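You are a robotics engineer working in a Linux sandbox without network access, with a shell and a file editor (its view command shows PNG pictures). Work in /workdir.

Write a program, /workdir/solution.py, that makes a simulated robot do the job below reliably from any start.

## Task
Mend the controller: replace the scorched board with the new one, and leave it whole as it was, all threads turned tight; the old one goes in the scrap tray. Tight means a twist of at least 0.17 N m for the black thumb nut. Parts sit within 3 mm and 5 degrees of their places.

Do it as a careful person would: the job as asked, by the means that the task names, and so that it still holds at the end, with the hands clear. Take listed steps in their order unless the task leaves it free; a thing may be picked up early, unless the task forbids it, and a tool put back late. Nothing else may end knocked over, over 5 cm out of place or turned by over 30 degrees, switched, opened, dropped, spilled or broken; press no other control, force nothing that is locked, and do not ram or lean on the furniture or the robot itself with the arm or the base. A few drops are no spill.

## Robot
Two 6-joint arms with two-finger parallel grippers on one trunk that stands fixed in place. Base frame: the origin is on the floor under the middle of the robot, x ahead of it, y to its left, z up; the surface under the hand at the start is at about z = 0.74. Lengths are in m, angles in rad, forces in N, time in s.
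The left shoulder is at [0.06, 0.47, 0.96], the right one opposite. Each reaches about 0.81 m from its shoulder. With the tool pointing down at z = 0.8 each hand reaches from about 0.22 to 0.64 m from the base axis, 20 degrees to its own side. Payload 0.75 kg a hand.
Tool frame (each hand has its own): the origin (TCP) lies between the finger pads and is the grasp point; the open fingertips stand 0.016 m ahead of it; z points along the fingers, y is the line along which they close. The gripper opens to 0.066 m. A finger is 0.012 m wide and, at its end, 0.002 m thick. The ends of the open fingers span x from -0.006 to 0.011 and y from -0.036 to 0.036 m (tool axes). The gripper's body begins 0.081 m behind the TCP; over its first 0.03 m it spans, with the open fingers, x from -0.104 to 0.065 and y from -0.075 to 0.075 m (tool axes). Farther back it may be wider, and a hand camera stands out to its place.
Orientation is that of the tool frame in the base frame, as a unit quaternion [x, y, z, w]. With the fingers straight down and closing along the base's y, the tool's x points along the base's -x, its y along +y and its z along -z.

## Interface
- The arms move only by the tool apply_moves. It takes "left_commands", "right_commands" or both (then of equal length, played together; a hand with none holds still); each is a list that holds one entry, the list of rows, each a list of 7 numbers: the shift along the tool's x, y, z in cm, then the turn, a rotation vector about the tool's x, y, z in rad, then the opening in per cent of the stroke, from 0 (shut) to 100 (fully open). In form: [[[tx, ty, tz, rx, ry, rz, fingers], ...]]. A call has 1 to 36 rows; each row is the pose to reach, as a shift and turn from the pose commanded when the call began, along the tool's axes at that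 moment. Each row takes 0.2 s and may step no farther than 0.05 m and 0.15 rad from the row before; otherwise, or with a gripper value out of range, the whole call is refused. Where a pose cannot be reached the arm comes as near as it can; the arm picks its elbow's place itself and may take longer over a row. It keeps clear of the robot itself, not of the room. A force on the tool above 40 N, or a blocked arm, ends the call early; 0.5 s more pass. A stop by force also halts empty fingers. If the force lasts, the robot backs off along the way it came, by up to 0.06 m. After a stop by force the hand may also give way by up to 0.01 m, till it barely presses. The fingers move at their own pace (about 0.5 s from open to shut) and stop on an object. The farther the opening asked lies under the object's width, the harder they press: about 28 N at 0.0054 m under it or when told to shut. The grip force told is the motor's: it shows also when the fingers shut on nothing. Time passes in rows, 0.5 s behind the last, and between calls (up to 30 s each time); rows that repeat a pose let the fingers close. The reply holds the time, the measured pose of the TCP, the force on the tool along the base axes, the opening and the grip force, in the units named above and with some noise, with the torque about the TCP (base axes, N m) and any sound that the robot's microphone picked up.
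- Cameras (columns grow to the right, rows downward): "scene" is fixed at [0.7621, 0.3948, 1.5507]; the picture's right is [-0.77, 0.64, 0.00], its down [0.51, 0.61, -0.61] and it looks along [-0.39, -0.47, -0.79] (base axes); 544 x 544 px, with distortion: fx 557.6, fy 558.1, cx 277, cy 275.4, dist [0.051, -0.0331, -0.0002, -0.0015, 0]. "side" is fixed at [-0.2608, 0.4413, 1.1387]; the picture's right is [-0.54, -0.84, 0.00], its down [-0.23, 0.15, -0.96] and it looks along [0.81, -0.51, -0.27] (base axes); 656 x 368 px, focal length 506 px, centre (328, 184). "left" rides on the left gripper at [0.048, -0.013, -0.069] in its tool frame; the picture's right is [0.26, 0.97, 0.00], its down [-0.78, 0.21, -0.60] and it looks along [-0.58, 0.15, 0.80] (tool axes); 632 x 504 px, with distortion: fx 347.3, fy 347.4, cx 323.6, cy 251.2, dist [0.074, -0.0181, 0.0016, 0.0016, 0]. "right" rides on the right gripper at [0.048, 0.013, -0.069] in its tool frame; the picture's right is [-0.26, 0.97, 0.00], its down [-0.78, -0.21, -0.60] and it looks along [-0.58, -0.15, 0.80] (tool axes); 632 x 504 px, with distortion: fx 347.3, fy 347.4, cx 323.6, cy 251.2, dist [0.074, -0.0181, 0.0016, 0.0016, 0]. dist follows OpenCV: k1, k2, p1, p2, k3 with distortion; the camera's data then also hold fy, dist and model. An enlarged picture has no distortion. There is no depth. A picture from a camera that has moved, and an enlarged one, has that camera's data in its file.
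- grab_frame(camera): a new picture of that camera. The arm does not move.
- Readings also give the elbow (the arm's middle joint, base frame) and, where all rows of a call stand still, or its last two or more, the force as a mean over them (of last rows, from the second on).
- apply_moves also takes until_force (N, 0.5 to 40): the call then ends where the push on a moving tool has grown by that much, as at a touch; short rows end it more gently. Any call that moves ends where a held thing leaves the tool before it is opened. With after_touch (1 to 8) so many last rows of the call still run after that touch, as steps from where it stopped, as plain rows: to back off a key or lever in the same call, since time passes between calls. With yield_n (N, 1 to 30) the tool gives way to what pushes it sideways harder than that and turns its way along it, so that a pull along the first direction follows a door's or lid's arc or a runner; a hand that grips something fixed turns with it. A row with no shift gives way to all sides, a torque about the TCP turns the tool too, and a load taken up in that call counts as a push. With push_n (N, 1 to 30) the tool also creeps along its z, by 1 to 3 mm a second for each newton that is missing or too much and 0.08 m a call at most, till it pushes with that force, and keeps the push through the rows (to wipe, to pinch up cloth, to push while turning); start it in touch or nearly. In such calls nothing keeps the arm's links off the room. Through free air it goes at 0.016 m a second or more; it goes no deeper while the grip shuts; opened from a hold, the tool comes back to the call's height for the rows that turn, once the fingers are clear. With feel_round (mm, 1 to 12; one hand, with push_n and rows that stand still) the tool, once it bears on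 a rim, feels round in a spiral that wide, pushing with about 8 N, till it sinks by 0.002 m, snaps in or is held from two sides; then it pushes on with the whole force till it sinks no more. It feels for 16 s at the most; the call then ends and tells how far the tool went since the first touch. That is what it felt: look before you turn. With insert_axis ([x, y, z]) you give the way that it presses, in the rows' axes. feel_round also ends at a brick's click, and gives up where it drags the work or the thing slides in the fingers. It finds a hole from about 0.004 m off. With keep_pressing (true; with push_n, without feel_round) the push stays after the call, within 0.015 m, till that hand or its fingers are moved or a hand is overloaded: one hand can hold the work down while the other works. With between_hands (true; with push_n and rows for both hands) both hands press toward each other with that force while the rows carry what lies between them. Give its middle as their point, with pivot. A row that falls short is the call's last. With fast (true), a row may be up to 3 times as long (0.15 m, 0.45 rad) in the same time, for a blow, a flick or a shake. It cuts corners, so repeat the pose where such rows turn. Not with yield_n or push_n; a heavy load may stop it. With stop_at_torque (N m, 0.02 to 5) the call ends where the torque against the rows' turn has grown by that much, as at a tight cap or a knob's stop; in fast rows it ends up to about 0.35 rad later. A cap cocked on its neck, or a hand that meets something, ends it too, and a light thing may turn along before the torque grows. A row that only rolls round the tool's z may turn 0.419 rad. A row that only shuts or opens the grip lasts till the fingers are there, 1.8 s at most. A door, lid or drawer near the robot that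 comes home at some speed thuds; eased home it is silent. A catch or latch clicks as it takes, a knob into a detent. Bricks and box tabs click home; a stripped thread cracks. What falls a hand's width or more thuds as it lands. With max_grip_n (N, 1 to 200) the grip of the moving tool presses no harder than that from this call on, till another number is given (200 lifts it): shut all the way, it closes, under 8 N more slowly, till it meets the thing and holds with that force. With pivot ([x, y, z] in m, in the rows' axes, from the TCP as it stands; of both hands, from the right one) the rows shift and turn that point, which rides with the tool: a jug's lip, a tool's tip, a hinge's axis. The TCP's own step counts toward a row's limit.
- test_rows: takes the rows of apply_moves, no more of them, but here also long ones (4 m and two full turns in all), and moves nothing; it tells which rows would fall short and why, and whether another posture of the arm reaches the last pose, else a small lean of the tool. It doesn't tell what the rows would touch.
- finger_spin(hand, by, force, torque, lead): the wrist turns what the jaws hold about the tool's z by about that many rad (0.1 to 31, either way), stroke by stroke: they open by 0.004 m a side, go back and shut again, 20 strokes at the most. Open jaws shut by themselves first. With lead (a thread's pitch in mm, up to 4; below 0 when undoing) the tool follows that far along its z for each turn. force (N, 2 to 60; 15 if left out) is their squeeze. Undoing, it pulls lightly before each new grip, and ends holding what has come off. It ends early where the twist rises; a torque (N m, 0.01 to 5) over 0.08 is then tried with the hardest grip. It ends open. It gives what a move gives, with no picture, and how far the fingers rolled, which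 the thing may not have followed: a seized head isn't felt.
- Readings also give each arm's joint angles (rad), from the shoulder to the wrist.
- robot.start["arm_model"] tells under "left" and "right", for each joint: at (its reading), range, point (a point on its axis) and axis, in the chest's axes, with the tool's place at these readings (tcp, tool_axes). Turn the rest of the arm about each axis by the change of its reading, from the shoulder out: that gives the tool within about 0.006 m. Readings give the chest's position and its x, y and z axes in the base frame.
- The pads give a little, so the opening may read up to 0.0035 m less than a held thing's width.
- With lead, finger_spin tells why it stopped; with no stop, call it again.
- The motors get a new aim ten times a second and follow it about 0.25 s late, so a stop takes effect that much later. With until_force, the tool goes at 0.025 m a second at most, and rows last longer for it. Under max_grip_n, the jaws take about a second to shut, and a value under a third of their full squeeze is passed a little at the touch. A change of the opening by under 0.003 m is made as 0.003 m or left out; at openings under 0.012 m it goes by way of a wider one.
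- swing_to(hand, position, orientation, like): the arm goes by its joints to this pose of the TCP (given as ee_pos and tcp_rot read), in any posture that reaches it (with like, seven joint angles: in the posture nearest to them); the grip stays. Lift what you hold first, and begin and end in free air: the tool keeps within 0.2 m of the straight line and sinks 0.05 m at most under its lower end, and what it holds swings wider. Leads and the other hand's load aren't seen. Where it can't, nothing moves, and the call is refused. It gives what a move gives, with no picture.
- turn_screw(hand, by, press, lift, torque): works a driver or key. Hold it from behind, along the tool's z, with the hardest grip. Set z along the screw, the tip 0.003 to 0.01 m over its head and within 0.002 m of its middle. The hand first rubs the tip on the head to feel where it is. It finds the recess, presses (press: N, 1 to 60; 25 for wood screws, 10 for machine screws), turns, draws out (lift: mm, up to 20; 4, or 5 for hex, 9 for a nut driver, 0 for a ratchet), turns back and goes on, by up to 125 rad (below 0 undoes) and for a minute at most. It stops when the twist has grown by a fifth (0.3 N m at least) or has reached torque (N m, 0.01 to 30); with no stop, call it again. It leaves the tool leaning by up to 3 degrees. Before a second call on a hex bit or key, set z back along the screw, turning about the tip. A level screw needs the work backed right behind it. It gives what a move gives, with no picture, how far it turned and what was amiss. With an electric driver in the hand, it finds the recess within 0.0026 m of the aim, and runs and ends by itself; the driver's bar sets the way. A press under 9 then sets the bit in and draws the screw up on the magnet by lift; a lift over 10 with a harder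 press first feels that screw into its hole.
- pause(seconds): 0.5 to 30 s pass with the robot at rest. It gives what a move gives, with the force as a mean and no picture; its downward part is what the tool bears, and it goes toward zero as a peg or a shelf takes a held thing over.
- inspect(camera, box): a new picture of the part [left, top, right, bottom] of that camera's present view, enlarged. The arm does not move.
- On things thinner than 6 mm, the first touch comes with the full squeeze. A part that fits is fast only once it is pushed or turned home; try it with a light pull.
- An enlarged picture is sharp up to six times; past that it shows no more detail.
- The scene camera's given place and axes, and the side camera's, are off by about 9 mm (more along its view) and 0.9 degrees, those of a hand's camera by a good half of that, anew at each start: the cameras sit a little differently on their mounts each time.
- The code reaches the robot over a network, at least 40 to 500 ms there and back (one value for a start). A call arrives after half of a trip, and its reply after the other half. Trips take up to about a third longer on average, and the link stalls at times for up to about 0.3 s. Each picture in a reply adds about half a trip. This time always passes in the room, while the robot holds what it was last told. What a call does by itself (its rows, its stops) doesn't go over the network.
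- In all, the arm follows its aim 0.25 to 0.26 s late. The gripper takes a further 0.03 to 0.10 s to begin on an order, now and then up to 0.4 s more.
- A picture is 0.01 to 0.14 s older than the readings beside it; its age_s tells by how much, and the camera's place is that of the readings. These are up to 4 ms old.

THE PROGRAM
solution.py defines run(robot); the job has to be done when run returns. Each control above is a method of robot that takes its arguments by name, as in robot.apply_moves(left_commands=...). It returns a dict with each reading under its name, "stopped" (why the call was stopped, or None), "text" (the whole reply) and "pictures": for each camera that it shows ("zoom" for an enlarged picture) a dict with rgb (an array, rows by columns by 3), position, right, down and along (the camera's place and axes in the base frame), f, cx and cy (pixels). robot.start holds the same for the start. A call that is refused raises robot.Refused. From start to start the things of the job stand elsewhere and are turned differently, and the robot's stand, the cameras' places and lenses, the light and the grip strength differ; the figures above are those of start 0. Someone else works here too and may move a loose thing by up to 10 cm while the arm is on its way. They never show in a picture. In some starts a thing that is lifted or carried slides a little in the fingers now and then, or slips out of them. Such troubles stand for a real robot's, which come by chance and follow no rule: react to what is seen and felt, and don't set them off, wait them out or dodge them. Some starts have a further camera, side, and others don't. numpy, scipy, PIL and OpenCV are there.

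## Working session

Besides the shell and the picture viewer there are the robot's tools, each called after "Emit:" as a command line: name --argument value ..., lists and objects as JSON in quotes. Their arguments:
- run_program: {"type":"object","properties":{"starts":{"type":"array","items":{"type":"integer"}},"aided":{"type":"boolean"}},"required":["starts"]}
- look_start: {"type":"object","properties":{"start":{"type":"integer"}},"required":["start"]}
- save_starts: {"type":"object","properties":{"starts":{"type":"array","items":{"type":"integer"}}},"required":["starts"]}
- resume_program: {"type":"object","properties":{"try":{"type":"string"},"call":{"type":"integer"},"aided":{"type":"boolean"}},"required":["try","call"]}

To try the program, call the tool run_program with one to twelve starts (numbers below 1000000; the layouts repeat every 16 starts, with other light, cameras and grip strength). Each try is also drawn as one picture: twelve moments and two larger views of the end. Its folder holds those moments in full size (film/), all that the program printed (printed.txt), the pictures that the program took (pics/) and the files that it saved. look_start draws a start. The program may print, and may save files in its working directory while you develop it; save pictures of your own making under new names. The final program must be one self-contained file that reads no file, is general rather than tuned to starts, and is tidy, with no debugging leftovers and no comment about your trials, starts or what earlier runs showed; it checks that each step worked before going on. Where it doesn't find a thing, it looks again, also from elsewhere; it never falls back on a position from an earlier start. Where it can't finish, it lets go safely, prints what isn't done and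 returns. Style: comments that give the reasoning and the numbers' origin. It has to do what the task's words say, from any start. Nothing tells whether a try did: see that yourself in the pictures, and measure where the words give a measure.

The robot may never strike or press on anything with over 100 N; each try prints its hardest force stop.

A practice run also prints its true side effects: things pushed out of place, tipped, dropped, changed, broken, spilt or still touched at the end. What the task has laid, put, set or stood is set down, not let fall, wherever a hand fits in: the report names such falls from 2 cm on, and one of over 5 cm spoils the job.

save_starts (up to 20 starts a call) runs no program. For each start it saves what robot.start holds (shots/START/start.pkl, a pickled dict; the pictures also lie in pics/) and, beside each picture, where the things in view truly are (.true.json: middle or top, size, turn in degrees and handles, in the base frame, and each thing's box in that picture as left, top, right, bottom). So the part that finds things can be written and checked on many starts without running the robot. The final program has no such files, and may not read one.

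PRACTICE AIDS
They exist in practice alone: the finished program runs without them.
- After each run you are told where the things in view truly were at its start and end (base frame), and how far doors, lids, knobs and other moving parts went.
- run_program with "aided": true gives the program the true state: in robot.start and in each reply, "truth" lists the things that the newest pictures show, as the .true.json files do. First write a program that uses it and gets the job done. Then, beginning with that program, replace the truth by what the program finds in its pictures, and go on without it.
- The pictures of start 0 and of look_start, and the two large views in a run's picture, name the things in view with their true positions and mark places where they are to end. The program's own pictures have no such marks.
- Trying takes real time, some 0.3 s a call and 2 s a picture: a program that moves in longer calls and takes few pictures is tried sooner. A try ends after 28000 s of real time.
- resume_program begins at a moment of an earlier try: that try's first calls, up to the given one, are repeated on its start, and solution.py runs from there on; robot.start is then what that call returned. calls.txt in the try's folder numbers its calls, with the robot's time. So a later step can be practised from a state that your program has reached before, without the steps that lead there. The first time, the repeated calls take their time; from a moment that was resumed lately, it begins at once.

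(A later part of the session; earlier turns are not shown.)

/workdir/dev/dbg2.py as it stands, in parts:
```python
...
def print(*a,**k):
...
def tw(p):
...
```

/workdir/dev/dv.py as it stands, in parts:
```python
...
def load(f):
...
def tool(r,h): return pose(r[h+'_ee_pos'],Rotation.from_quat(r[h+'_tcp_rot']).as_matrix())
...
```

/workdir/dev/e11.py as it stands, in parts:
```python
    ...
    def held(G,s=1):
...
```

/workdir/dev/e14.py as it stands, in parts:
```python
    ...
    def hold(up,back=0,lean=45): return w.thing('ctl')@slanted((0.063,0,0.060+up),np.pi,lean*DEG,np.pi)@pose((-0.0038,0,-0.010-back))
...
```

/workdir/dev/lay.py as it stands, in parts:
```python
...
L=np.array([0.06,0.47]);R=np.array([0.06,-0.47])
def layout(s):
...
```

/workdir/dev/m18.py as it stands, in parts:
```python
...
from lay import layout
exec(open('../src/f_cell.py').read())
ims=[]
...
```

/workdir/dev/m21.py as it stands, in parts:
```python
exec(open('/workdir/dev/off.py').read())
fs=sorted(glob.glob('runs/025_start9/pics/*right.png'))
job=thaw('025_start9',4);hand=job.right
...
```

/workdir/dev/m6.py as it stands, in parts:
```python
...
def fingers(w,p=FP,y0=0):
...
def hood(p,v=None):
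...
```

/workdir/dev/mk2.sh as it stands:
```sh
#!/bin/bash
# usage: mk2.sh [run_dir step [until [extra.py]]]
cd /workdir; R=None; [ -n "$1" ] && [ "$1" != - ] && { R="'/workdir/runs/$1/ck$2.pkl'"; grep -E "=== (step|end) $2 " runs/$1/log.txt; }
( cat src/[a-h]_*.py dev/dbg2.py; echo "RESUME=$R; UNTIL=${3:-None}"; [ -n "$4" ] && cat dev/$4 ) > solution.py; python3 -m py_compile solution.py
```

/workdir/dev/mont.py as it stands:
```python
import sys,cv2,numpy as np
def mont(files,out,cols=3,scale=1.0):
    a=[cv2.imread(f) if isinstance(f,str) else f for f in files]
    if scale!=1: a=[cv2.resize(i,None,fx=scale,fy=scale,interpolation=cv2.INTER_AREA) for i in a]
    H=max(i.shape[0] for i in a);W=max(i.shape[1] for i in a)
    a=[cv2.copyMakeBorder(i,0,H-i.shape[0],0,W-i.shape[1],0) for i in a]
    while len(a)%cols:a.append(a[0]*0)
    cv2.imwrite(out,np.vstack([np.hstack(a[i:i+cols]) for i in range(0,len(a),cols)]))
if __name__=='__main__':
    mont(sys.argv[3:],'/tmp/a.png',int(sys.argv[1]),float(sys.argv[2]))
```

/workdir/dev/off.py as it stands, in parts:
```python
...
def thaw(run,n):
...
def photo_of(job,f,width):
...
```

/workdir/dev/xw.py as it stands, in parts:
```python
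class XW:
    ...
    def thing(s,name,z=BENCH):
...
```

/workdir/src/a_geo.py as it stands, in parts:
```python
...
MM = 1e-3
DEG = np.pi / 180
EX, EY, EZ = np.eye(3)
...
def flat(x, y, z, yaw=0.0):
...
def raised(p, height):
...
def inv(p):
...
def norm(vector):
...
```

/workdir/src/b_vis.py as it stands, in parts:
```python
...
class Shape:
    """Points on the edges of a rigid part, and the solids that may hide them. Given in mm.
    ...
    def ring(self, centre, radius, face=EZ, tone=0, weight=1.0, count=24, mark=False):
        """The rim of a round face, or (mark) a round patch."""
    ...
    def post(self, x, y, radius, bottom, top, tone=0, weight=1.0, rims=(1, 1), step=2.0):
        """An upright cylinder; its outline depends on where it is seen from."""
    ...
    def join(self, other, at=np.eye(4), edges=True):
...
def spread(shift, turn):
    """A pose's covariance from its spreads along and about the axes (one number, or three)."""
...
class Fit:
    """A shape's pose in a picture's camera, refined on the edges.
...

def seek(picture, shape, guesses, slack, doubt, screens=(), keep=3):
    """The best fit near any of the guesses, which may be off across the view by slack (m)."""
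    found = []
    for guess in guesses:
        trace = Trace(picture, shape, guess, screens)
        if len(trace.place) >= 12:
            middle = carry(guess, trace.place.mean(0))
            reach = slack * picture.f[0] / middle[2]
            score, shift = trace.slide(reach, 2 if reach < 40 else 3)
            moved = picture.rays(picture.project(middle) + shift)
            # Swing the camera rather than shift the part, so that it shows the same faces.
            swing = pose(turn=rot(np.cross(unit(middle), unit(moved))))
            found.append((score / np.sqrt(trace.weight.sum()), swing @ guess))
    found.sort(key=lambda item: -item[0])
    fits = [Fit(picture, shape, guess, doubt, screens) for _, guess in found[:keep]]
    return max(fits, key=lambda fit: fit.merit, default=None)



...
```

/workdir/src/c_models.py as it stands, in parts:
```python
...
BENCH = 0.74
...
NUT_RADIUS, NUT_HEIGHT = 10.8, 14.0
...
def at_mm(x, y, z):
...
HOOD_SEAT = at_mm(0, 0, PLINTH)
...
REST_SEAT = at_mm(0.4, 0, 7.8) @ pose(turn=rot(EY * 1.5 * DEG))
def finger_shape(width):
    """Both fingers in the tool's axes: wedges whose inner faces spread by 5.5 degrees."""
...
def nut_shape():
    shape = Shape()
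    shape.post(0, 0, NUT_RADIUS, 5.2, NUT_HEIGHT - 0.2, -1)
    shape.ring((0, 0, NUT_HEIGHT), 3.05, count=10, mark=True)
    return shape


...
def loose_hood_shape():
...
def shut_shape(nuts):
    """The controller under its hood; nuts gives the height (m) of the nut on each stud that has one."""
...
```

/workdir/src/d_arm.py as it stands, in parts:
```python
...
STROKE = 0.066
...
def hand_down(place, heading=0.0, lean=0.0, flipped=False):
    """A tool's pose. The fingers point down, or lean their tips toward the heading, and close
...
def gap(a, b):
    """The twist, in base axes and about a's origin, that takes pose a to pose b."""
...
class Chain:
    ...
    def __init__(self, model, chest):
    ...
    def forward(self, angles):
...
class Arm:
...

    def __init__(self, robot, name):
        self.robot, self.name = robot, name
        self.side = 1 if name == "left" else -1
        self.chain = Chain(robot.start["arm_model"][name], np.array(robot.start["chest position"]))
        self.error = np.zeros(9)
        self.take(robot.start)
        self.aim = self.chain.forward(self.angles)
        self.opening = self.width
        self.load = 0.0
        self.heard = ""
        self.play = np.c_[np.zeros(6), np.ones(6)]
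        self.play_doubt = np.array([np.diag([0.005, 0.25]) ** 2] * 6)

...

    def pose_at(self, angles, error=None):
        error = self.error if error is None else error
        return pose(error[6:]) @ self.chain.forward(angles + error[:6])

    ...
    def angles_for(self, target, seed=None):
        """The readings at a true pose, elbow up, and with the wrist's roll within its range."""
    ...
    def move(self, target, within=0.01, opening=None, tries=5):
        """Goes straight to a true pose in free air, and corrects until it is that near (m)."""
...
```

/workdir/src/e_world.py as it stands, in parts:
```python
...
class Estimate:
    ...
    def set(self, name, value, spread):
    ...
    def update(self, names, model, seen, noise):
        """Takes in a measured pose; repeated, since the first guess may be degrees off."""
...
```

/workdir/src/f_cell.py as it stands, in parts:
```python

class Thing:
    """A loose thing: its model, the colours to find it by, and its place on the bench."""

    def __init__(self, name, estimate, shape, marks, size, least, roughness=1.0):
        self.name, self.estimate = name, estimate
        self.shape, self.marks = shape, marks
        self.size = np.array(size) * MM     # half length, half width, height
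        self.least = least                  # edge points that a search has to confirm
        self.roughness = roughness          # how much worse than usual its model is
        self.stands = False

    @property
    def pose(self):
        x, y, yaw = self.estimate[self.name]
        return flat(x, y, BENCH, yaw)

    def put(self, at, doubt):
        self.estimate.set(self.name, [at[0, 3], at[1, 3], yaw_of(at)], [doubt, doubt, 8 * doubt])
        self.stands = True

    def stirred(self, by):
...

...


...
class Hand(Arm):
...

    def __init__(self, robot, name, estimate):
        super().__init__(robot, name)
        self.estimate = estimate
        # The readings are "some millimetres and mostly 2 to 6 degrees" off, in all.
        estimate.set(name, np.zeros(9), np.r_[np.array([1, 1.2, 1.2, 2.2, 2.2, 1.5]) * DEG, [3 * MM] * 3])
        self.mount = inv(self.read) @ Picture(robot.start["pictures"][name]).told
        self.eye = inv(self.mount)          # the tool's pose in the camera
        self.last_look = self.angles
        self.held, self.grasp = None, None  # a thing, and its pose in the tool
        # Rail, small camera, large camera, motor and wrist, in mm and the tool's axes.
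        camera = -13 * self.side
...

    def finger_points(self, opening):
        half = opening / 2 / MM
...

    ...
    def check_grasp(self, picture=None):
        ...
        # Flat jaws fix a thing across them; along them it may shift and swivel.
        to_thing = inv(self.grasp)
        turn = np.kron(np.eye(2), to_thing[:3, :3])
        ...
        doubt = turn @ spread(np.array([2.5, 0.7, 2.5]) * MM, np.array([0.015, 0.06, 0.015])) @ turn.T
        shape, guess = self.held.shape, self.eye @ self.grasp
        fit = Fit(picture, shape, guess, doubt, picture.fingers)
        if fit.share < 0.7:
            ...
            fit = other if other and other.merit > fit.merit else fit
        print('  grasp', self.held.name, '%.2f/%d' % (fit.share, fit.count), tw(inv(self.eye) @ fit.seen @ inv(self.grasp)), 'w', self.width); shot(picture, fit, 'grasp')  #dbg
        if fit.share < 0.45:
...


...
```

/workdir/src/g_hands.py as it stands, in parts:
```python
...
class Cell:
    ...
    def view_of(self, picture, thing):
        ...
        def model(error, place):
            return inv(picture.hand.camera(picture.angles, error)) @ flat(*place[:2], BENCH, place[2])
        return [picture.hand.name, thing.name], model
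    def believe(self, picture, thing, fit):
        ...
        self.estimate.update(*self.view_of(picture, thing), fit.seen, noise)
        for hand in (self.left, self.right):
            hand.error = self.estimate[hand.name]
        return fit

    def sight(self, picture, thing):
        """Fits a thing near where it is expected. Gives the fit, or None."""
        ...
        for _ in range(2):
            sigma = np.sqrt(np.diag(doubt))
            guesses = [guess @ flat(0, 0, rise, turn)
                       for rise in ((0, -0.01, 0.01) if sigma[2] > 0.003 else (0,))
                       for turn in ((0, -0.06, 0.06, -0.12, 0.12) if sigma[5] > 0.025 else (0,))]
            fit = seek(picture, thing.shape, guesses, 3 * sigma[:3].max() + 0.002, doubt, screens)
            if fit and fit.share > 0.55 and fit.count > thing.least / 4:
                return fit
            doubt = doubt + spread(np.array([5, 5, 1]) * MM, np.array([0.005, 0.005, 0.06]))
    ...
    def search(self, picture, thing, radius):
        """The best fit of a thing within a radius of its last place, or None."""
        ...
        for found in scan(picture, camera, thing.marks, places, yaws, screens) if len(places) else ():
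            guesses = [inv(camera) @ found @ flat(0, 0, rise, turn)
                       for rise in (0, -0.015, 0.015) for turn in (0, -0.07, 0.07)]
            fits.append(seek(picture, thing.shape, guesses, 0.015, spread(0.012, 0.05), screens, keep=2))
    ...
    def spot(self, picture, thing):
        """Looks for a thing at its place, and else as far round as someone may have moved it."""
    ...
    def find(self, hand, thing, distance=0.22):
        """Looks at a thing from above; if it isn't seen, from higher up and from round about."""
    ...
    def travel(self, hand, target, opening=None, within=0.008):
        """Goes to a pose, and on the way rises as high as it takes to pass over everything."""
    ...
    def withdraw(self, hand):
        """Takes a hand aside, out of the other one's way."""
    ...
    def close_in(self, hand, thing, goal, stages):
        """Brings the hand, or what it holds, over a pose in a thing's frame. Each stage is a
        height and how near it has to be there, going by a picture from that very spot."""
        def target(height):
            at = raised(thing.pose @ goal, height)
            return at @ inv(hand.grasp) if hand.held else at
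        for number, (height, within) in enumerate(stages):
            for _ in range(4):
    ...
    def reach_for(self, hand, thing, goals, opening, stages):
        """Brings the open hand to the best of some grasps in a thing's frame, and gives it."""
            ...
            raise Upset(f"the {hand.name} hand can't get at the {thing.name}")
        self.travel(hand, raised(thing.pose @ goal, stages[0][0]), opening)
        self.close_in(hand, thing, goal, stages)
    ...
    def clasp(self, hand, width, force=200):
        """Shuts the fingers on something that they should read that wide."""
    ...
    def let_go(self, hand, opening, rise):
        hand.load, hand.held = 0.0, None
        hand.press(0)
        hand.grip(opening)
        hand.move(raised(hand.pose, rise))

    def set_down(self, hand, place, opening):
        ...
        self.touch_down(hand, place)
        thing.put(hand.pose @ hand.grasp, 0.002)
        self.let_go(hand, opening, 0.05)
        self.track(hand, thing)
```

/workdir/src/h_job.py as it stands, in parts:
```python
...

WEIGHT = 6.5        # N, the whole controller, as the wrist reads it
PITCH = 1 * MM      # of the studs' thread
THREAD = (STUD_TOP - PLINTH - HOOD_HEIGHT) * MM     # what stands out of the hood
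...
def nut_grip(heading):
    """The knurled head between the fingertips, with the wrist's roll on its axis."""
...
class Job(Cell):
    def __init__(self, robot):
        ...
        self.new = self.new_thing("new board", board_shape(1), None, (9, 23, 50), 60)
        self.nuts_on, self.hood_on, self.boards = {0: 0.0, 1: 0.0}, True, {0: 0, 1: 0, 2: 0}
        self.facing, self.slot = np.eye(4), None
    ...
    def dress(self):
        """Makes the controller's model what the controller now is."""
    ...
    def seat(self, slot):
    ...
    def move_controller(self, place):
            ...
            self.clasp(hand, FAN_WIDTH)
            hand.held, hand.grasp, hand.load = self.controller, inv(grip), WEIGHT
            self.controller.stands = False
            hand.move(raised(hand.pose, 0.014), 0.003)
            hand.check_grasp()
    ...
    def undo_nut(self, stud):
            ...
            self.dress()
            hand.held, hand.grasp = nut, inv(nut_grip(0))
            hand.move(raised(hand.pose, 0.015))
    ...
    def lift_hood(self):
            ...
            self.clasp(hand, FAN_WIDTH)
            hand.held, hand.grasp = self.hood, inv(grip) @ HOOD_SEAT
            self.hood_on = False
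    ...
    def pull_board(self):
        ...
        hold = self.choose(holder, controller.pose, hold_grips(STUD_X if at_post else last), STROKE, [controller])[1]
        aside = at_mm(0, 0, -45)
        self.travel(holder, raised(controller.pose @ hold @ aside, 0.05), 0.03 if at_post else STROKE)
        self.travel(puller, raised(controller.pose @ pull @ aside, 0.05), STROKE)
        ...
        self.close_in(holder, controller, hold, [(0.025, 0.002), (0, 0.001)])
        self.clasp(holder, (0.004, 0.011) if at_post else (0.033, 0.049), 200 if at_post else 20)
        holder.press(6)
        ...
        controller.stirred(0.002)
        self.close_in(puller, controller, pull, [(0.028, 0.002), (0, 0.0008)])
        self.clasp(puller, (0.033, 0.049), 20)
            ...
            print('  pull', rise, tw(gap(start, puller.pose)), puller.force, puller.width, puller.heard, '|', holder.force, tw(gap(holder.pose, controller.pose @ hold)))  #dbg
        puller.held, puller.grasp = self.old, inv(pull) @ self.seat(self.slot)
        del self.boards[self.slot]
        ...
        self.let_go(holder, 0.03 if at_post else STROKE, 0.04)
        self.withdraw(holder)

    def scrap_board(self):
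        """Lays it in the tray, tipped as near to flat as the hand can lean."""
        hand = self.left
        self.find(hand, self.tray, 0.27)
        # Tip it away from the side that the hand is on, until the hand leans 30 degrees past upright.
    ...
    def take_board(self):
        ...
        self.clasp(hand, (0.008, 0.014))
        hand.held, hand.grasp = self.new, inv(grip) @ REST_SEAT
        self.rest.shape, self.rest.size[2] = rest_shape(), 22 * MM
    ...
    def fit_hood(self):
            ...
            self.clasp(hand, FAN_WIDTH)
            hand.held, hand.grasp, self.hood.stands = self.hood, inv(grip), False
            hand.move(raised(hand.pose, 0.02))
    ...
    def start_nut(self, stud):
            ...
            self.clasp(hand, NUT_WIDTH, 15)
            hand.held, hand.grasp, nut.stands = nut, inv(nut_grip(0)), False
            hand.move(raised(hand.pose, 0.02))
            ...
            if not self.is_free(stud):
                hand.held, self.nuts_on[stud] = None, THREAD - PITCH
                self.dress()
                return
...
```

View /tmp/a.png

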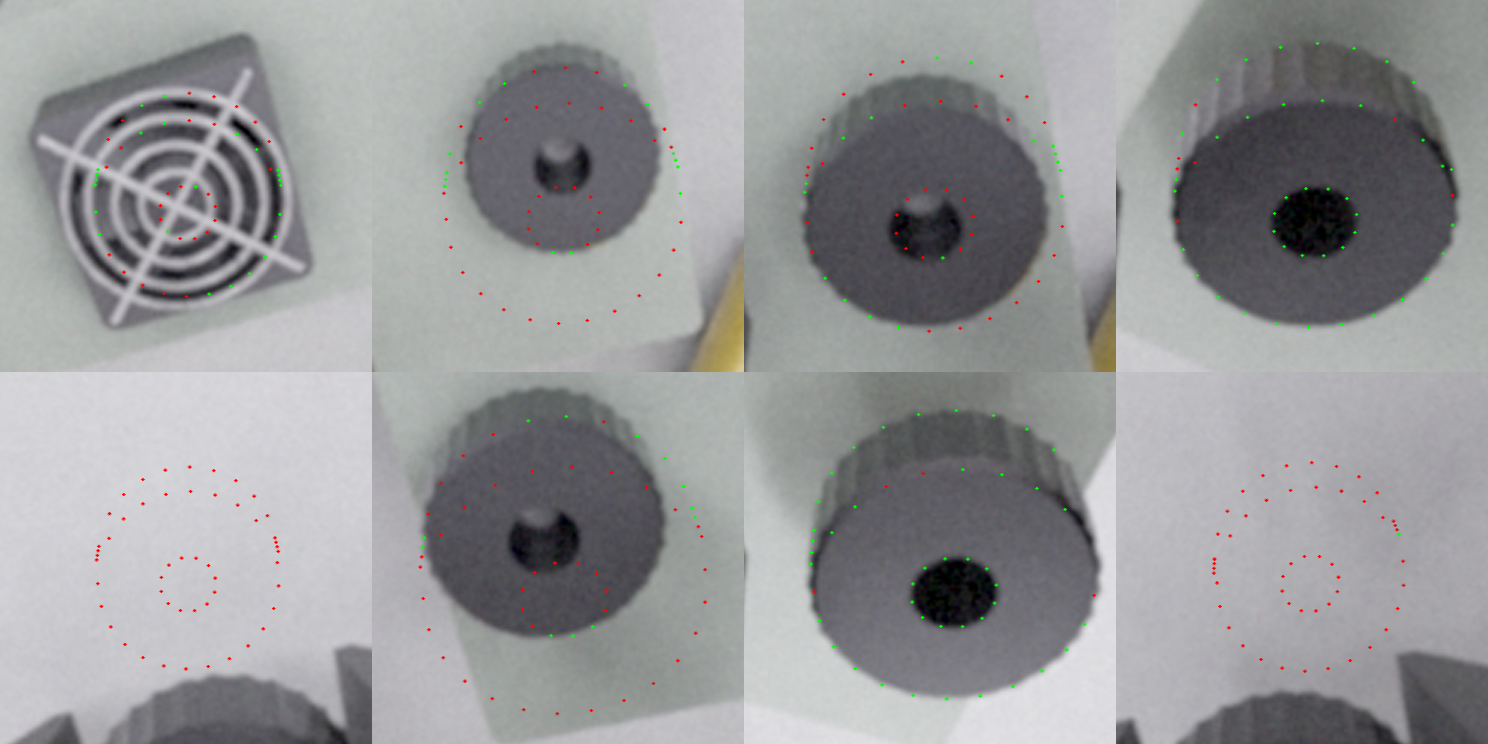

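```bash
cd /workdir && sed -i "s/fs=sorted(glob.glob('runs\/025_start9\/pics\/\*right.png'))/fs=sorted(glob.glob('runs\/025_start9\/pics\/*right.png'))[1:]/" dev/m21.py && python3 dev/m21.py
```

```text
0 0.81 39 [0.2 1.2 3.1 | 0.3 -0.1 0.1]
1 0.71 35 [0.1 -0.8 1.2 | -0.5 0.5 -0.3]
2 0.67 35 [0.4 -0.6 -1.0 | -0.2 1.7 -0.3]
3 0.66 35 [-0.6 -0.6 -1.0 | -0.1 2.1 -0.3]
5 0.62 30 [1.8 -0.7 -2.1 | -0.6 -1.5 -0.2]
8 0.69 36 [1.3 -0.1 -1.0 | 0.3 1.3 0.1]
9 0.76 38 [0.5 -0.1 0.1 | 0.2 1.0 0.0]
10 0.72 36 [0.6 -0.1 0.0 | 0.2 1.0 0.0]
12 0.85 41 [2.5 0.8 1.7 | 0.4 -1.0 0.2]
13 0.81 39 [1.9 -0.2 1.8 | -0.1 -0.3 -0.0]
14 0.68 34 [-0.8 -0.2 -0.8 | 0.1 1.6 -0.1]
15 0.74 39 [0.6 0.7 -1.1 | 0.6 1.5 0.3]
17 0.76 40 [1.1 0.3 -0.1 | 0.6 1.2 0.2]
20 0.68 34 [1.3 -0.3 0.5 | 0.1 0.7 0.0]
22 0.69 34 [1.4 -0.2 0.5 | 0.1 0.3 0.0]
23 0.71 35 [1.4 -0.2 0.5 | 0.1 0.3 0.0]
25 0.81 39 [2.1 0.0 -5.4 | -0.1 -0.6 -0.0]
r=10.81(0.06) rt=10.42(0.05) bot=5.67(0.07) ch=0.40(3.00) hole=3.19(0.02)
[[0.77 0.73 0.79 0.77 0.77 0.87 0.81 0.79 0.79 0.77 0.75 0.9  0.9  0.89 0.81 0.81 0.83]
 [0.36 0.36 0.4  0.45 0.37 0.4  0.32 0.33 0.38 0.37 0.45 0.37 0.29 0.39 0.34 0.33 0.35]]
```

View /tmp/a.png

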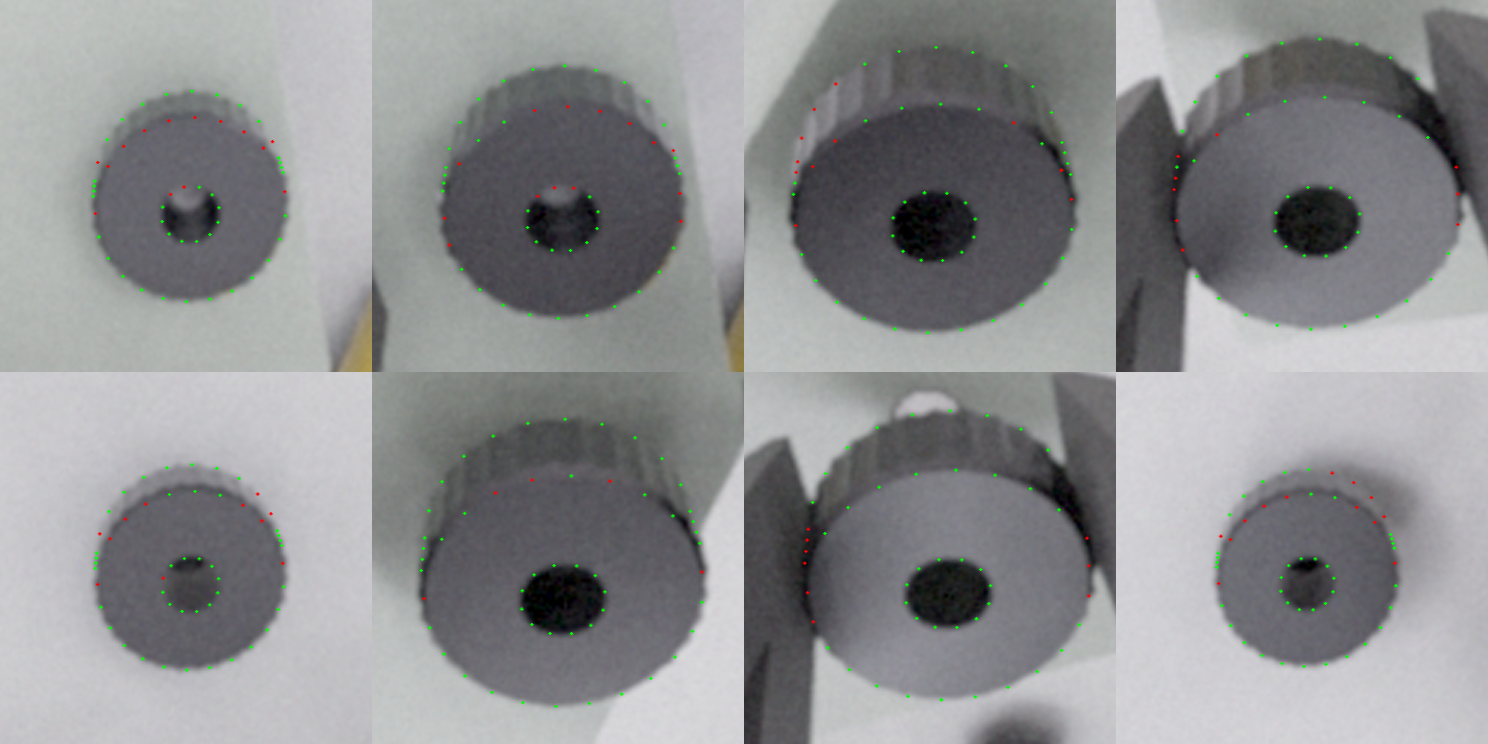

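```bash
cd /workdir && cat > dev/sub.py <<'E'
def sub(f,a,b):
    f='/workdir/src/'+f if not f.startswith('/') else f
    s=open(f).read(); assert s.count(a)==1,(f,s.count(a),a); open(f,'w').write(s.replace(a,b))
def between(f,a,b,new):
    f='/workdir/src/'+f
    s=open(f).read(); i=s.index(a); j=s.index(b,i) if b else len(s); open(f,'w').write(s[:i]+new+s[j:])
E
python3 - <<'E'
exec(open('/workdir/dev/sub.py').read())
sub('c_models.py','''    shape.post(0, 0, NUT_RADIUS, 5.2, NUT_HEIGHT - 0.2, -1)
    shape.ring((0, 0, NUT_HEIGHT), 3.05, count=10, mark=True)''','''    shape.post(0, 0, NUT_RADIUS, 5.65, NUT_HEIGHT - 0.4, -1, rims=(1, 0))
    shape.ring((0, 0, NUT_HEIGHT), NUT_RADIUS - 0.35, tone=-1, count=32)
    shape.ring((0, 0, NUT_HEIGHT), 3.19, tone=-1, count=12, mark=True)''')
sub('f_cell.py','''        self.held, self.grasp = None, None  # a thing, and its pose in the tool
''','''        self.hold(None, None)
''')
sub('f_cell.py','''    def finger_points(self''','''    def hold(self, thing, grasp):
        """Notes what the fingers have taken, and its pose in the tool."""
        self.held, self.grasp, self.first_grasp = thing, grasp, grasp
        self.load = thing.weight if thing else 0.0
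        if thing:
            thing.stands = False

    def finger_points(self''')
sub('f_cell.py','''        self.stands = False

    @property''','''        self.weight = 0.0                   # N; left out where the arm doesn't notice it
        self.stands = False

    @property''')
sub('f_cell.py','''        shape, guess = self.held.shape, self.eye @ self.grasp
        fit = Fit(picture, shape, guess, doubt, picture.fingers)''','''        shape = self.held.shape
        fit = Fit(picture, shape, self.eye @ self.first_grasp, doubt, picture.fingers, begin=self.eye @ self.grasp)''')
sub('f_cell.py','to_thing = inv(self.grasp)','to_thing = inv(self.first_grasp)')
sub('f_cell.py',"tw(inv(self.eye) @ fit.seen @ inv(self.grasp)), 'w'","tw(inv(self.eye) @ fit.seen @ inv(self.first_grasp)), 'w'")
sub('g_hands.py','''        """Brings the hand, or what it holds, over a pose in a thing's frame. Each stage is a
        height and how near it has to be there, going by a picture from that very spot."""
        def target(height):
            at = raised(thing.pose @ goal, height)
            return at @ inv(hand.grasp) if hand.held else at
''','''        """Brings what the hand holds over a pose in a thing's frame, or the empty hand up to it
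        along its fingers. Each stage is a distance and how near the hand has to be there, going
        by a picture from that very spot."""
        def target(height):
            if hand.held:
                return raised(thing.pose @ goal, height) @ inv(hand.grasp)
            return thing.pose @ goal @ pose(-EZ * height)
''')
sub('g_hands.py',"self.travel(hand, raised(thing.pose @ goal, stages[0][0]), opening)","self.travel(hand, thing.pose @ goal @ pose(-EZ * stages[0][0]), opening)")
sub('g_hands.py',"        hand.load, hand.held = 0.0, None\n","        hand.hold(None, None)\n")
sub('g_hands.py',"        hand.move(raised(hand.pose, rise))","        hand.move(hand.pose @ pose(-EZ * rise))")
sub('h_job.py','''WEIGHT = 6.5        # N, the whole controller, as the wrist reads it
''','')
sub('h_job.py','''        self.nuts_on, self.hood_on''','''        self.controller.weight = 6.5
        self.nuts_on, self.hood_on''')
sub('h_job.py','''            hand.held, hand.grasp, hand.load = self.controller, inv(grip), WEIGHT
            self.controller.stands = False
''','''            hand.hold(self.controller, inv(grip))
''')
sub('h_job.py',"hand.held, hand.grasp = nut, inv(nut_grip(0))","hand.hold(nut, inv(nut_grip(0)))")
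sub('h_job.py',"hand.held, hand.grasp = self.hood, inv(grip) @ HOOD_SEAT","hand.hold(self.hood, inv(grip) @ HOOD_SEAT)")
sub('h_job.py',"puller.held, puller.grasp = self.old, inv(pull) @ self.seat(self.slot)","puller.hold(self.old, inv(pull) @ self.seat(self.slot))")
sub('h_job.py',"hand.held, hand.grasp = self.new, inv(grip) @ REST_SEAT","hand.hold(self.new, inv(grip) @ REST_SEAT)")
sub('h_job.py',"hand.held, hand.grasp, self.hood.stands = self.hood, inv(grip), False","hand.hold(self.hood, inv(grip))")
sub('h_job.py',"hand.held, hand.grasp, nut.stands = nut, inv(nut_grip(0)), False","hand.hold(nut, inv(nut_grip(0)))")
sub('h_job.py',"                hand.held, self.nuts_on[stud] = None, THREAD - PITCH\n","                hand.hold(None, None)\n                self.nuts_on[stud] = THREAD - PITCH\n")
between('h_job.py',"        aside = at_mm(0, 0, -45)\n","        self.clasp(holder,",'''        self.withdraw(holder)
        self.find(puller, controller, 0.19)
        self.travel(puller, controller.pose @ pull @ at_mm(0, 0, -70))
        self.reach_for(holder, controller, [(0, hold)], 0.03 if at_post else STROKE,
                       [(0.06, 0.006), (0.025, 0.002), (0, 0.001)])
''')
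sub('h_job.py',"self.close_in(puller, controller, pull, [(0.028, 0.002), (0, 0.0008)])","self.close_in(puller, controller, pull, [(0.04, 0.004), (0.018, 0.002), (0, 0.0008)])")
E
cat > dev/x3.py <<'E'
def mend(job):
    job.dress();job.hood.shape=loose_hood_shape()
    for t in job.things: t.weight=6.5*(t is job.controller)
    for t in job.nuts: t.shape=nut_shape()
    for h in (job.left,job.right): h.first_grasp=h.grasp
E
dev/mk2.sh 025_start9 7 None x3.py
```

```text
=== step 7 pull the scorched board call 155 t 311.9 cpu 9
```

Emit:
resume_program --try "025_start9" --call 155

```text
start 9: the program ran to its end; ended at 333 s after 8 calls; force stops 0; side effects: none; picture: runs/026_start9/film.png
truly, at the start (base frame, m): controller base middle [0.476, -0.145, 0.78], turned -61.0 degrees; fan hood middle [0.476, -0.145, 0.791], turned -61.0 degrees; board middle [0.347, -0.276, 0.773], turned -65.0 degrees; black thumb nut middle [0.446, -0.09, 0.821], turned -61.0 degrees; black thumb nut middle [0.507, -0.201, 0.821], turned -61.0 degrees; scrap top [0.445, 0.13, 0.744], turned -90.0 degrees; card rest middle [0.345, -0.273, 0.751], turned -65.0 degrees; scrap tray middle [0.445, 0.13, 0.754], turned -90.0 degrees; controller leaflet middle [0.71, -0.12, 0.873], turned -97.0 degrees
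truly, at the end (base frame, m): controller base middle [0.388, -0.053, 0.78], turned -62.0 degrees; fan hood middle [0.468, -0.388, 0.777], turned -62.0 degrees; board middle [0.374, -0.026, 0.781], turned -62.0 degrees; board middle [0.389, -0.054, 0.781], turned -62.0 degrees; board middle [0.347, -0.276, 0.773], turned -65.0 degrees; black thumb nut middle [0.308, -0.146, 0.747], turned 153.0 degrees; black thumb nut middle [0.488, -0.178, 0.747], turned 64.0 degrees; scorched board middle [0.404, -0.082, 0.781], turned -62.0 degrees; scrap top [0.445, 0.13, 0.744], turned -90.0 degrees; card rest middle [0.345, -0.273, 0.751], turned -65.0 degrees; scrap tray middle [0.445, 0.13, 0.754], turned -90.0 degrees; controller leaflet middle [0.71, -0.12, 0.873], turned -97.0 degrees
truly, parts that move: mailer right inner wall turns from 90 (shut) to 0 (open) degrees: 0 at the start, 0 to 0 on the way, 0 at the end
FAILED at step 7
```

```bash
cd /workdir; dev/lastlog 170
```

```text
runs/026_start9/
=== step 7 pull the scorched board call 155 t 0 cpu 1
  MISS l controller 0.37/471
  see l controller 0.75/932 [15.5 21.5 4.8 | -0.4 -0.8 -1.2] chi 30
  MISS r controller 0.35/159
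~~~~~^^^^^^
  File "solution.py", line 1875, in attempt
    _attempt(job,step,*a,**k);job.step_no=n+1
    ~~~~~~~~^^^^^^^^^^^^^^^^^
  File "solution.py", line 1834, in attempt
    step()
    ~~~~^^
  File "solution.py", line 1653, in pull_board
    self.reach_for(holder, controller, [(0, hold)], 0.03 if at_post else STROKE,
    ~~~~~~~~~~~~~~^^^^^^^^^^^^^^^^^^^^^^^^^^^^^^^^^^^^^^^^^^^^^^^^^^^^^^^^^^^^^^
                   [(0.06, 0.006), (0.025, 0.002), (0, 0.001)])
                   ^^^^^^^^^^^^^^^^^^^^^^^^^^^^^^^^^^^^^^^^^^^^
  File "solution.py", line 1292, in reach_for
    self.close_in(hand, thing, goal, stages)
    ~~~~~~~~~~~~~^^^^^^^^^^^^^^^^^^^^^^^^^^^
  File "solution.py", line 1277, in close_in
    fit = self.track(hand, thing)
  File "solution.py", line 1263, in track
    raise Upset(f"the {thing.name} isn't where it was")
<run_path>.Upset: the controller isn't where it was
```

```bash
cd /workdir && cat > dev/m22.py <<'E'
exec(open('/workdir/dev/off.py').read())
job=thaw('025_start9',7);E=job.estimate
sd=np.sqrt(np.diag(E.doubt))
for n in E.slots:
    k=np.r_[[1/DEG]*6,[1e3]*3] if n in('left','right') else np.array([1e3,1e3,1/DEG])
    print(n,(E[n]*k).round(1),(sd[E.slots[n]]*k).round(1))
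true=flat(0.388,-0.053,BENCH,-62*DEG)
for f in [sorted(glob.glob('runs/025_start9/pics/*right.png'))[-1]]+sorted(glob.glob('runs/026_start9/pics/*left.png')):
    p=photo_of(job,f,0.066);fit=job.search(p,job.controller,0.1)
    if not fit: print(f,'none');continue
    tool=true@inv(fit.seen)@p.hand.eye
    print(f[-16:],'read->true',tw(gap(p.hand.chain.forward(p.angles),tool)),'est->true',tw(gap(p.hand.pose_at(p.angles),tool)),'eye',tw(p.hand.mount@p.hand.eye))
E
python3 dev/m22.py;python3 dev/mont.py 2 1 runs/026_start9/s*.jpg
```

```text
left [ 0.6 -0.6  0.7 -5.1 -2.6 -1.3 -0.3 -0.3  0.8] [1.  0.5 0.5 0.4 0.7 0.5 3.2 3.2 3.1]
right [ 0.3 -0.1 -0.1  2.3  2.3  3.7  2.2  0.3 -0.9] [0.3 0.3 0.4 0.1 0.3 0.4 2.2 2.3 2. ]
controller [375.5 -44.8 -60.3] [1.8 1.4 0.5]
card rest [ 335.3 -266.   -64.1] [1.5 1.4 0.6]
scrap tray [457.5 133.7 -89.3] [7.6 9.  1.2]
left nut [ 296.4 -139.5   -0.2] [1.3 1.3 0.9]
right nut [ 477.1 -168.8  -90. ] [1.4 1.5 0.9]
hood [ 461.7 -378.8  -60.3] [1.5 1.4 0.5]
cs/191_right.png read->true [1.9 -7.5 0.4 | -0.3 3.1 -5.7] est->true [12.8 -7.7 0.0 | -0.0 0.1 -1.7] eye [4.7 6.8 -9.7 | -0.5 0.0 0.3]
runs/026_start9/pics/196_left.png none
ics/198_left.png read->true [-1.6 -10.7 1.6 | 0.7 -5.9 -2.9] est->true [-14.1 -8.6 -4.4 | 1.0 -0.1 -0.5] eye [-2.7 1.6 3.4 | -0.1 0.2 -0.0]
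```

View /tmp/a.png

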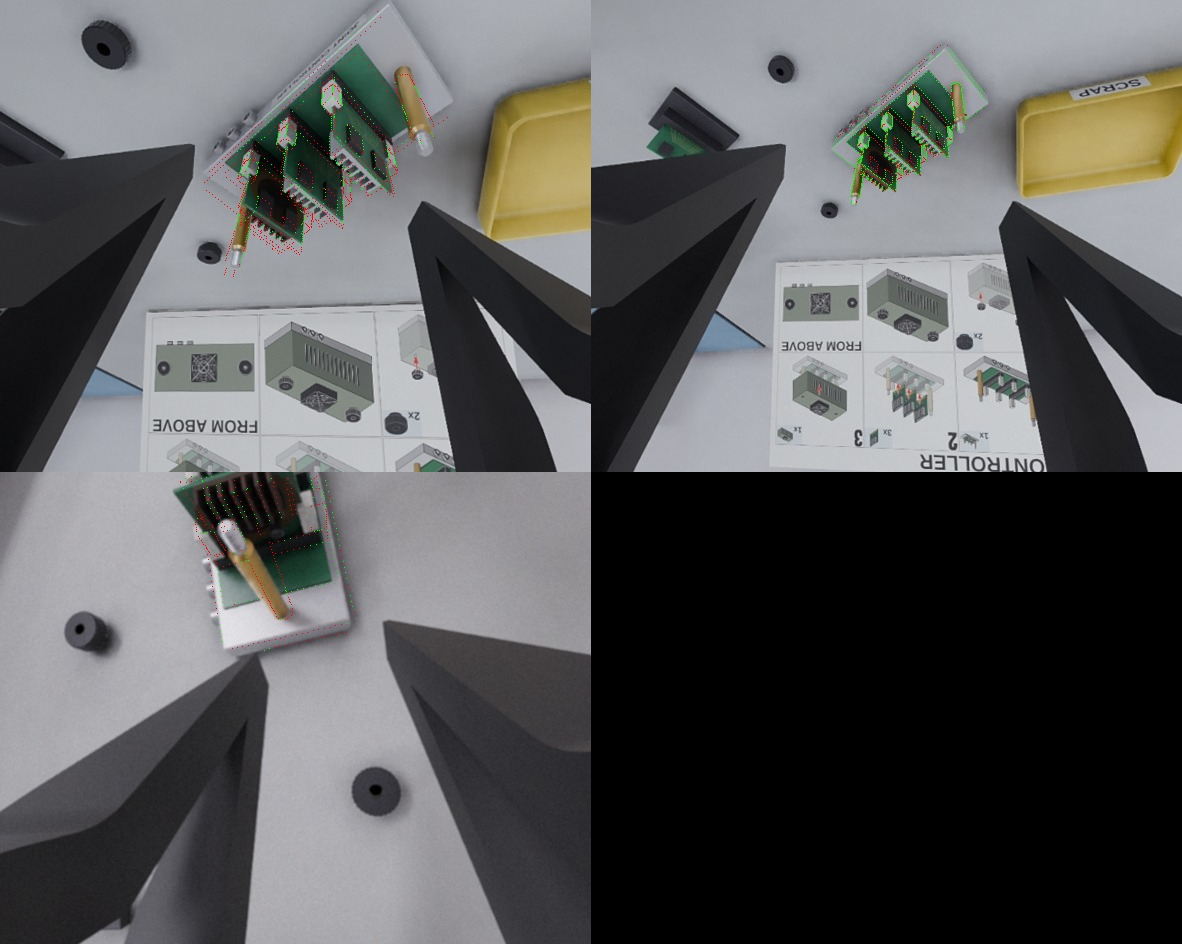

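```bash
cd /workdir && cat dev/m17.py dev/lay.py; ls runs/020_start32; cat dev/m18.py | head -30
```

```text
from dv import *
from lay import layout
import time
T={'controller base':(shut_shape([0,1]),SHUT_MARKS),'card rest':(rest_shape().join(board_shape(),REST_SEAT),REST_MARKS),'scrap tray':(tray_shape(),TRAY_MARKS)}
xs,ys=np.meshgrid(np.arange(0.16,0.66,0.006),np.arange(-0.5,0.5,0.006));P=np.c_[xs.ravel(),ys.ravel(),np.full(xs.size,BENCH)]
for d in sorted(glob.glob('../runs/020_*')):
    s=int(d.split('start')[1]);L=layout(s%16)
    for n in('leftC','leftB','rightB','rightC'):
        pic=load(d+'/%s.pkl'%n);e=pic.data['extra'];scr=Shape().join(finger_shape(e['width']),e['eye']).solids;o='%d %-7s'%(s,n);t0=time.time()
        for name,(sh,mk) in T.items():
            pl=P[pic.holds(pic.project(carry(inv(pic.told),P)))]
            c=scan(pic,pic.told,mk,pl,np.arange(-180,0,10)*DEG,scr)
            tr=np.array(L.get(name,{'centre':[0.491,0.013]})['centre'][:2]);o+=' | '
            for W in c:
                f=seek(pic,sh,[inv(pic.told)@W@flat(0,0,dz,a*DEG) for dz in(-0.015,0,0.015) for a in((-5,0,5,175,180,185) if 'rest' in name else (-5,0,5))],0.015,spread(0.015,0.07),scr,keep=2)
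                if f: o+='%s%.2f/%d '%('*' if norm((pic.told@f.seen)[:2,3]-tr)<0.045 else '',f.share,f.count)
        print(o,'%.1fs'%(time.time()-t0))
import json,glob,numpy as np,cv2
L=np.array([0.06,0.47]);R=np.array([0.06,-0.47])
def layout(s):
    T={}
    for f in glob.glob('/workdir/shots/%d/**/*.true.json'%s,recursive=True):
        d=json.load(open(f));d=d['things'] if isinstance(d,dict) else d
        for t in d: T.setdefault(t['name'],t)
    return T
if __name__=='__main__':
  ims=[]
  for s in range(16):
    T=layout(s)
    o='%2d '%s
    im=np.full((400,480,3),255,np.uint8);px=lambda p:(int(240-p[1]*500),int(450-p[0]*500))
    for c,col in((L,(255,0,0)),(R,(0,0,255))):
        cv2.circle(im,px(c),int(0.59*500),col,1)
    cv2.line(im,px((0.2,1)),px((0.2,-1)),(0,0,0))
    for n,t in T.items():
        if 'size' not in t or 'yaw' not in t or 'centre' not in t: continue
        a=np.radians(t['yaw']);M=np.array([[np.cos(a),-np.sin(a)],[np.sin(a),np.cos(a)]])
        P=np.array([[1,1],[1,-1],[-1,-1],[-1,1]])*np.array(t['size'][:2])/2@M.T+t['centre'][:2]
        cv2.polylines(im,[np.array([px(p) for p in P])],True,(0,150,0) if 'base' in n else (0,0,0))
        if 'base' in n: cv2.circle(im,px(M@[0.04,-0.04]+t['centre'][:2]),3,(0,0,255),-1)
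    cv2.putText(im,str(s),(10,390),0,0.8,0,2);ims.append(im)
    for n in('controller base','card rest','scrap tray'):
        if n not in T: o+='| --';continue
        p,y=np.array(T[n]['centre'][:2]),T[n]['yaw'];o+='| %s %.3f %6.3f %5d L%.2f R%.2f '%(n[:4],p[0],p[1],y,np.linalg.norm(p-L),np.linalg.norm(p-R))
    t=T.get('controller leaflet');print(o,'| leaf',t and (t['centre'][:2],t['yaw']))
  cv2.imwrite('/tmp/a.png',np.vstack([np.hstack(ims[i:i+4]) for i in range(0,16,4)]))
cal_left.pkl
cal_left.png
cal_right.pkl
cal_right.png
calls.txt
film
film.png
leftA.pkl
leftA.png
leftB.pkl
leftB.png
leftC.pkl
leftC.png
log.txt
pics
printed.txt
rightA.pkl
rightA.png
rightB.pkl
rightB.png
rightC.pkl
rightC.png
solution.py
from dv import *
from lay import layout
exec(open('../src/f_cell.py').read())
ims=[]
for d in sorted(glob.glob('../runs/020_*')):
    s=int(d.split('start')[1]);L=layout(s%16);est=Estimate();ch=Chart()
    L.setdefault('scrap tray',dict(centre=[0.491,0.013],yaw=62))
    TH=[Thing('controller base',est,shut_shape([0,1]),SHUT_MARKS,(76,33,89),150),Thing('card rest',est,rest_shape().join(board_shape(),REST_SEAT),REST_MARKS,(30,35,58),120),Thing('scrap tray',est,tray_shape(),TRAY_MARKS,(75,55,28),70)]
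    for t in TH: t.put(flat(*L[t.name]['centre'][:2],BENCH,L[t.name]['yaw']*DEG),0.001)
    class H: pass
    for side in('left','right'):
        pics=[load(d+'/%s%s.pkl'%(side,n)) for n in 'CBA'];best=None
        for p in pics:
            e=p.data['extra'];p.fingers=Shape().join(finger_shape(e['width']),e['eye']).solids;p.angles=p.told
            for t in TH:
                f=seek(p,t.shape,[inv(p.told)@t.pose@flat(0,0,dz,a*DEG) for dz in(-0.015,0,0.015) for a in(-5,0,5)],0.04,spread(0.02,0.07),p.fingers)
                if f and f.share>0.65 and (best is None or f.merit>best[0]): best=(f.merit,inv(p.told)@t.pose@inv(f.seen))
        h=H();h.camera=lambda a:a@best[1]
        for p in pics: p.hand=h;ch.add(p,TH)
    im=np.zeros(ch.bare.shape+(3,),np.uint8);im[ch.plain]=(90,90,90);im[ch.rough]=(0,0,200);im[ch.bare]=(255,255,255)
    for t in TH: im[ch.footprint(t,0)]=(0,160,0)
    if 'controller leaflet' in L:
        l=L['controller leaflet'];W=flat(*l['centre'][:2],0,l['yaw']*DEG);c=np.array(ch.cells(carry(W,[(-0.21,-0.0965,0),(0.21,-0.0965,0)]))[::-1]).T;cv2.line(im,tuple(c[0].tolist()),tuple(c[1].tolist()),(255,100,0))
    im=cv2.resize(im[::-1,::-1][30:200],None,fx=1.7,fy=1.7,interpolation=cv2.INTER_NEAREST);cv2.putText(im,str(s),(5,25),0,0.8,(0,255,255),2);ims.append(im)
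mont(ims,'/tmp/a.png',3)
```

```bash
cd /workdir && cat > dev/m23.py <<'E'
exec(open('/workdir/dev/off.py').read())
from lay import layout
job=thaw('025_start9',3)
out=[]
for d in sorted(glob.glob('runs/020_*')):
    s=int(d.split('start')[1]);L=layout(s%16)['controller base'];true=flat(*L['centre'][:2],BENCH,L['yaw']*DEG)
    for side in('left','right'):
        best=None
        for n in 'BC':
            p=load(d+'/%s%s.pkl'%(side,n));e=p.data['extra'];scr=Shape().join(finger_shape(e['width']),e['eye']).solids
            f=seek(p,shut_shape({0:0,1:0}),[inv(p.told)@true@flat(0,0,dz,a*DEG) for dz in(-0.015,0,0.015) for a in(-5,0,5)],0.04,spread(0.02,0.07),scr)
            if f and f.share>0.65 and(best is None or f.merit>best[0]): best=(f.merit,p,f,e)
        if best:
            _,p,f,e=best;hand=getattr(job,side);read=p.told@inv(hand.mount);tool=true@inv(f.seen)@e['eye']
            g=gap(read,tool);print(s,side,tw(g),int(_));out.append(g)
print(np.sqrt(np.mean(np.square(out),0))*[1e3,1e3,1e3,57,57,57])
E
python3 dev/m23.py
```

```text
32 left [-4.4 2.7 2.5 | -0.4 2.2 2.3] 216
32 right [2.6 -1.2 -0.6 | -1.5 -0.3 0.3] 458
34 left [8.2 10.1 1.8 | -1.5 4.6 -0.8] 139
34 right [0.1 -1.8 -0.3 | -3.2 -0.4 0.1] 238
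35 left [8.4 -11.6 0.4 | 0.8 3.6 -0.5] 91
35 right [-2.4 -3.3 2.1 | 2.8 2.4 0.2] 200
36 left [3.0 5.4 -0.8 | 0.8 1.5 0.8] 375
36 right [-2.5 3.4 0.3 | -0.2 -1.0 3.1] 128
39 left [-4.7 1.1 -0.3 | -4.7 0.9 0.4] 271
39 right [2.5 -0.2 2.0 | -1.5 -1.0 -0.2] 115
41 right [0.4 -5.7 1.9 | 1.3 3.6 -4.2] 292
42 left [5.0 4.4 1.9 | 4.2 -1.2 -3.9] 183
42 right [1.1 -3.4 -1.0 | -1.7 0.2 -1.7] 52
44 right [4.0 -8.4 0.3 | -3.6 1.4 1.2] 212
45 right [-2.8 2.7 3.0 | 3.5 1.3 -2.4] 242
47 right [-1.7 3.0 2.2 | 1.4 0.2 3.2] 399
[4.075 5.301 1.62  2.455 2.048 2.08 ]
```

```bash
cd /workdir && python3 - <<'E'
exec(open('/workdir/dev/sub.py').read())
sub('f_cell.py','''        # The readings are "some millimetres and mostly 2 to 6 degrees" off, in all.
        estimate.set(name, np.zeros(9), np.r_[np.array([1, 1.2, 1.2, 2.2, 2.2, 1.5]) * DEG, [3 * MM] * 3])
''','''        # The joints are degrees off, but so that the fingertips are only "some millimetres" off.
        estimate.set(name, np.zeros(9), np.r_[np.array([1.6, 1.6, 1.6, 2.8, 2.8, 2.2]) * DEG, [3 * MM] * 3])
        usual = hand_down((0.38, 0.1 * self.side, BENCH + 0.12))
        angles = self.angles_for(usual)
        estimate.update([name], lambda error: self.pose_at(angles, error), usual, spread((0.006, 0.006, 0.004), 1))
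''')
between('g_hands.py',"            sigma = np.sqrt(np.diag(doubt))\n","            if fit and fit.share > 0.55",'''            sigma = np.sqrt(np.diag(doubt))
            # A fit finds its way from 3 per cent off in distance and 2 degrees off in yaw.
            guesses = [pose(guess[:3, 3] * farther) @ guess @ flat(0, 0, 0, turn)
                       for farther in ladder(2.5 * sigma[:3].max() / norm(guess[:3, 3]), 0.05)
                       for turn in ladder(2.5 * sigma[5] * (thing.size[0] > 0.02), 0.06)]
            fit = seek(picture, thing.shape, guesses, 3 * sigma[:3].max() + 0.002, doubt, screens)
''')
sub('b_vis.py','''def seek(picture,''','''def ladder(reach, step):
    """Up to seven values, a step apart, that cover a reach either side of zero."""
    count = min(round(reach / step), 3)
    return np.arange(-count, count + 1) * step


def seek(picture,''')
sub('g_hands.py','''            guesses = [inv(camera) @ found @ flat(0, 0, rise, turn)
                       for rise in (0, -0.015, 0.015) for turn in (0, -0.07, 0.07)]''','''            guess = inv(camera) @ found
            guesses = [pose(guess[:3, 3] * farther) @ guess @ flat(0, 0, 0, turn)
                       for farther in ladder(0.1, 0.05) for turn in ladder(0.07, 0.07)]''')
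sub('g_hands.py','''        thing.put(hand.pose @ hand.grasp, 0.002)
''','''        # Its place is known by the hand, so it shares that arm's errors.
        thing.put(hand.pose @ hand.grasp, 0.03)
        self.estimate.update([hand.name, thing.name], lambda error, at: inv(hand.pose_at(hand.angles, error)) @ on_bench(at),
                             hand.grasp, spread(0.002, 0.04))
''')
sub('g_hands.py',"@ flat(*place[:2], BENCH, place[2])","@ on_bench(place)")
sub('f_cell.py','''        x, y, yaw = self.estimate[self.name]
        return flat(x, y, BENCH, yaw)''','''        return on_bench(self.estimate[self.name])''')
sub('f_cell.py','''class Thing:''','''def on_bench(place):
    x, y, yaw = place
    return flat(x, y, BENCH, yaw)


class Thing:''')
sub('g_hands.py','''        for hand in (self.left, self.right):
            hand.error = self.estimate[hand.name]
''','')
sub('f_cell.py','''        self.mount = inv(self.read)''','''        self.mount = inv(self.read)''')
sub('d_arm.py','''    def __init__(self, robot, name):
        self.robot, self.name = robot, name
''','''    def __init__(self, robot, name, estimate):
        self.robot, self.name, self.estimate = robot, name, estimate
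''')
sub('d_arm.py','''        self.error = np.zeros(9)
''','')
sub('d_arm.py','''    def pose_at(self''','''    @property
    def error(self):
        return self.estimate[self.name]

    def pose_at(self''')
sub('f_cell.py','''        super().__init__(robot, name)
        self.estimate = estimate
''','''        super().__init__(robot, name, estimate)
''')
E
cat > dev/m24.py <<'E'
exec(open('/workdir/dev/off.py').read())
job=thaw('025_start9',7)
for f in sorted(glob.glob('runs/025_start9/pics/*left.png'))[-1:]+sorted(glob.glob('runs/026_start9/pics/*left.png'))+sorted(glob.glob('runs/026_start9/pics/*right.png')):
    p=photo_of(job,f,0.066);a=job.sight(p,job.controller);b=job.search(p,job.controller,0.16)
    print(f,[x and (round(x.share,2),x.count) for x in (a,b)])
E
python3 dev/m24.py
```

```text
  MISS l controller 0.32/252
runs/025_start9/pics/195_left.png [None, None]
  MISS l controller 0.41/495
runs/026_start9/pics/196_left.png [None, None]
runs/026_start9/pics/198_left.png [(0.57, 682), (0.76, 953)]
runs/026_start9/pics/192_right.png [(0.85, 979), (0.85, 981)]
runs/026_start9/pics/202_right.png [(0.73, 363), None]
```

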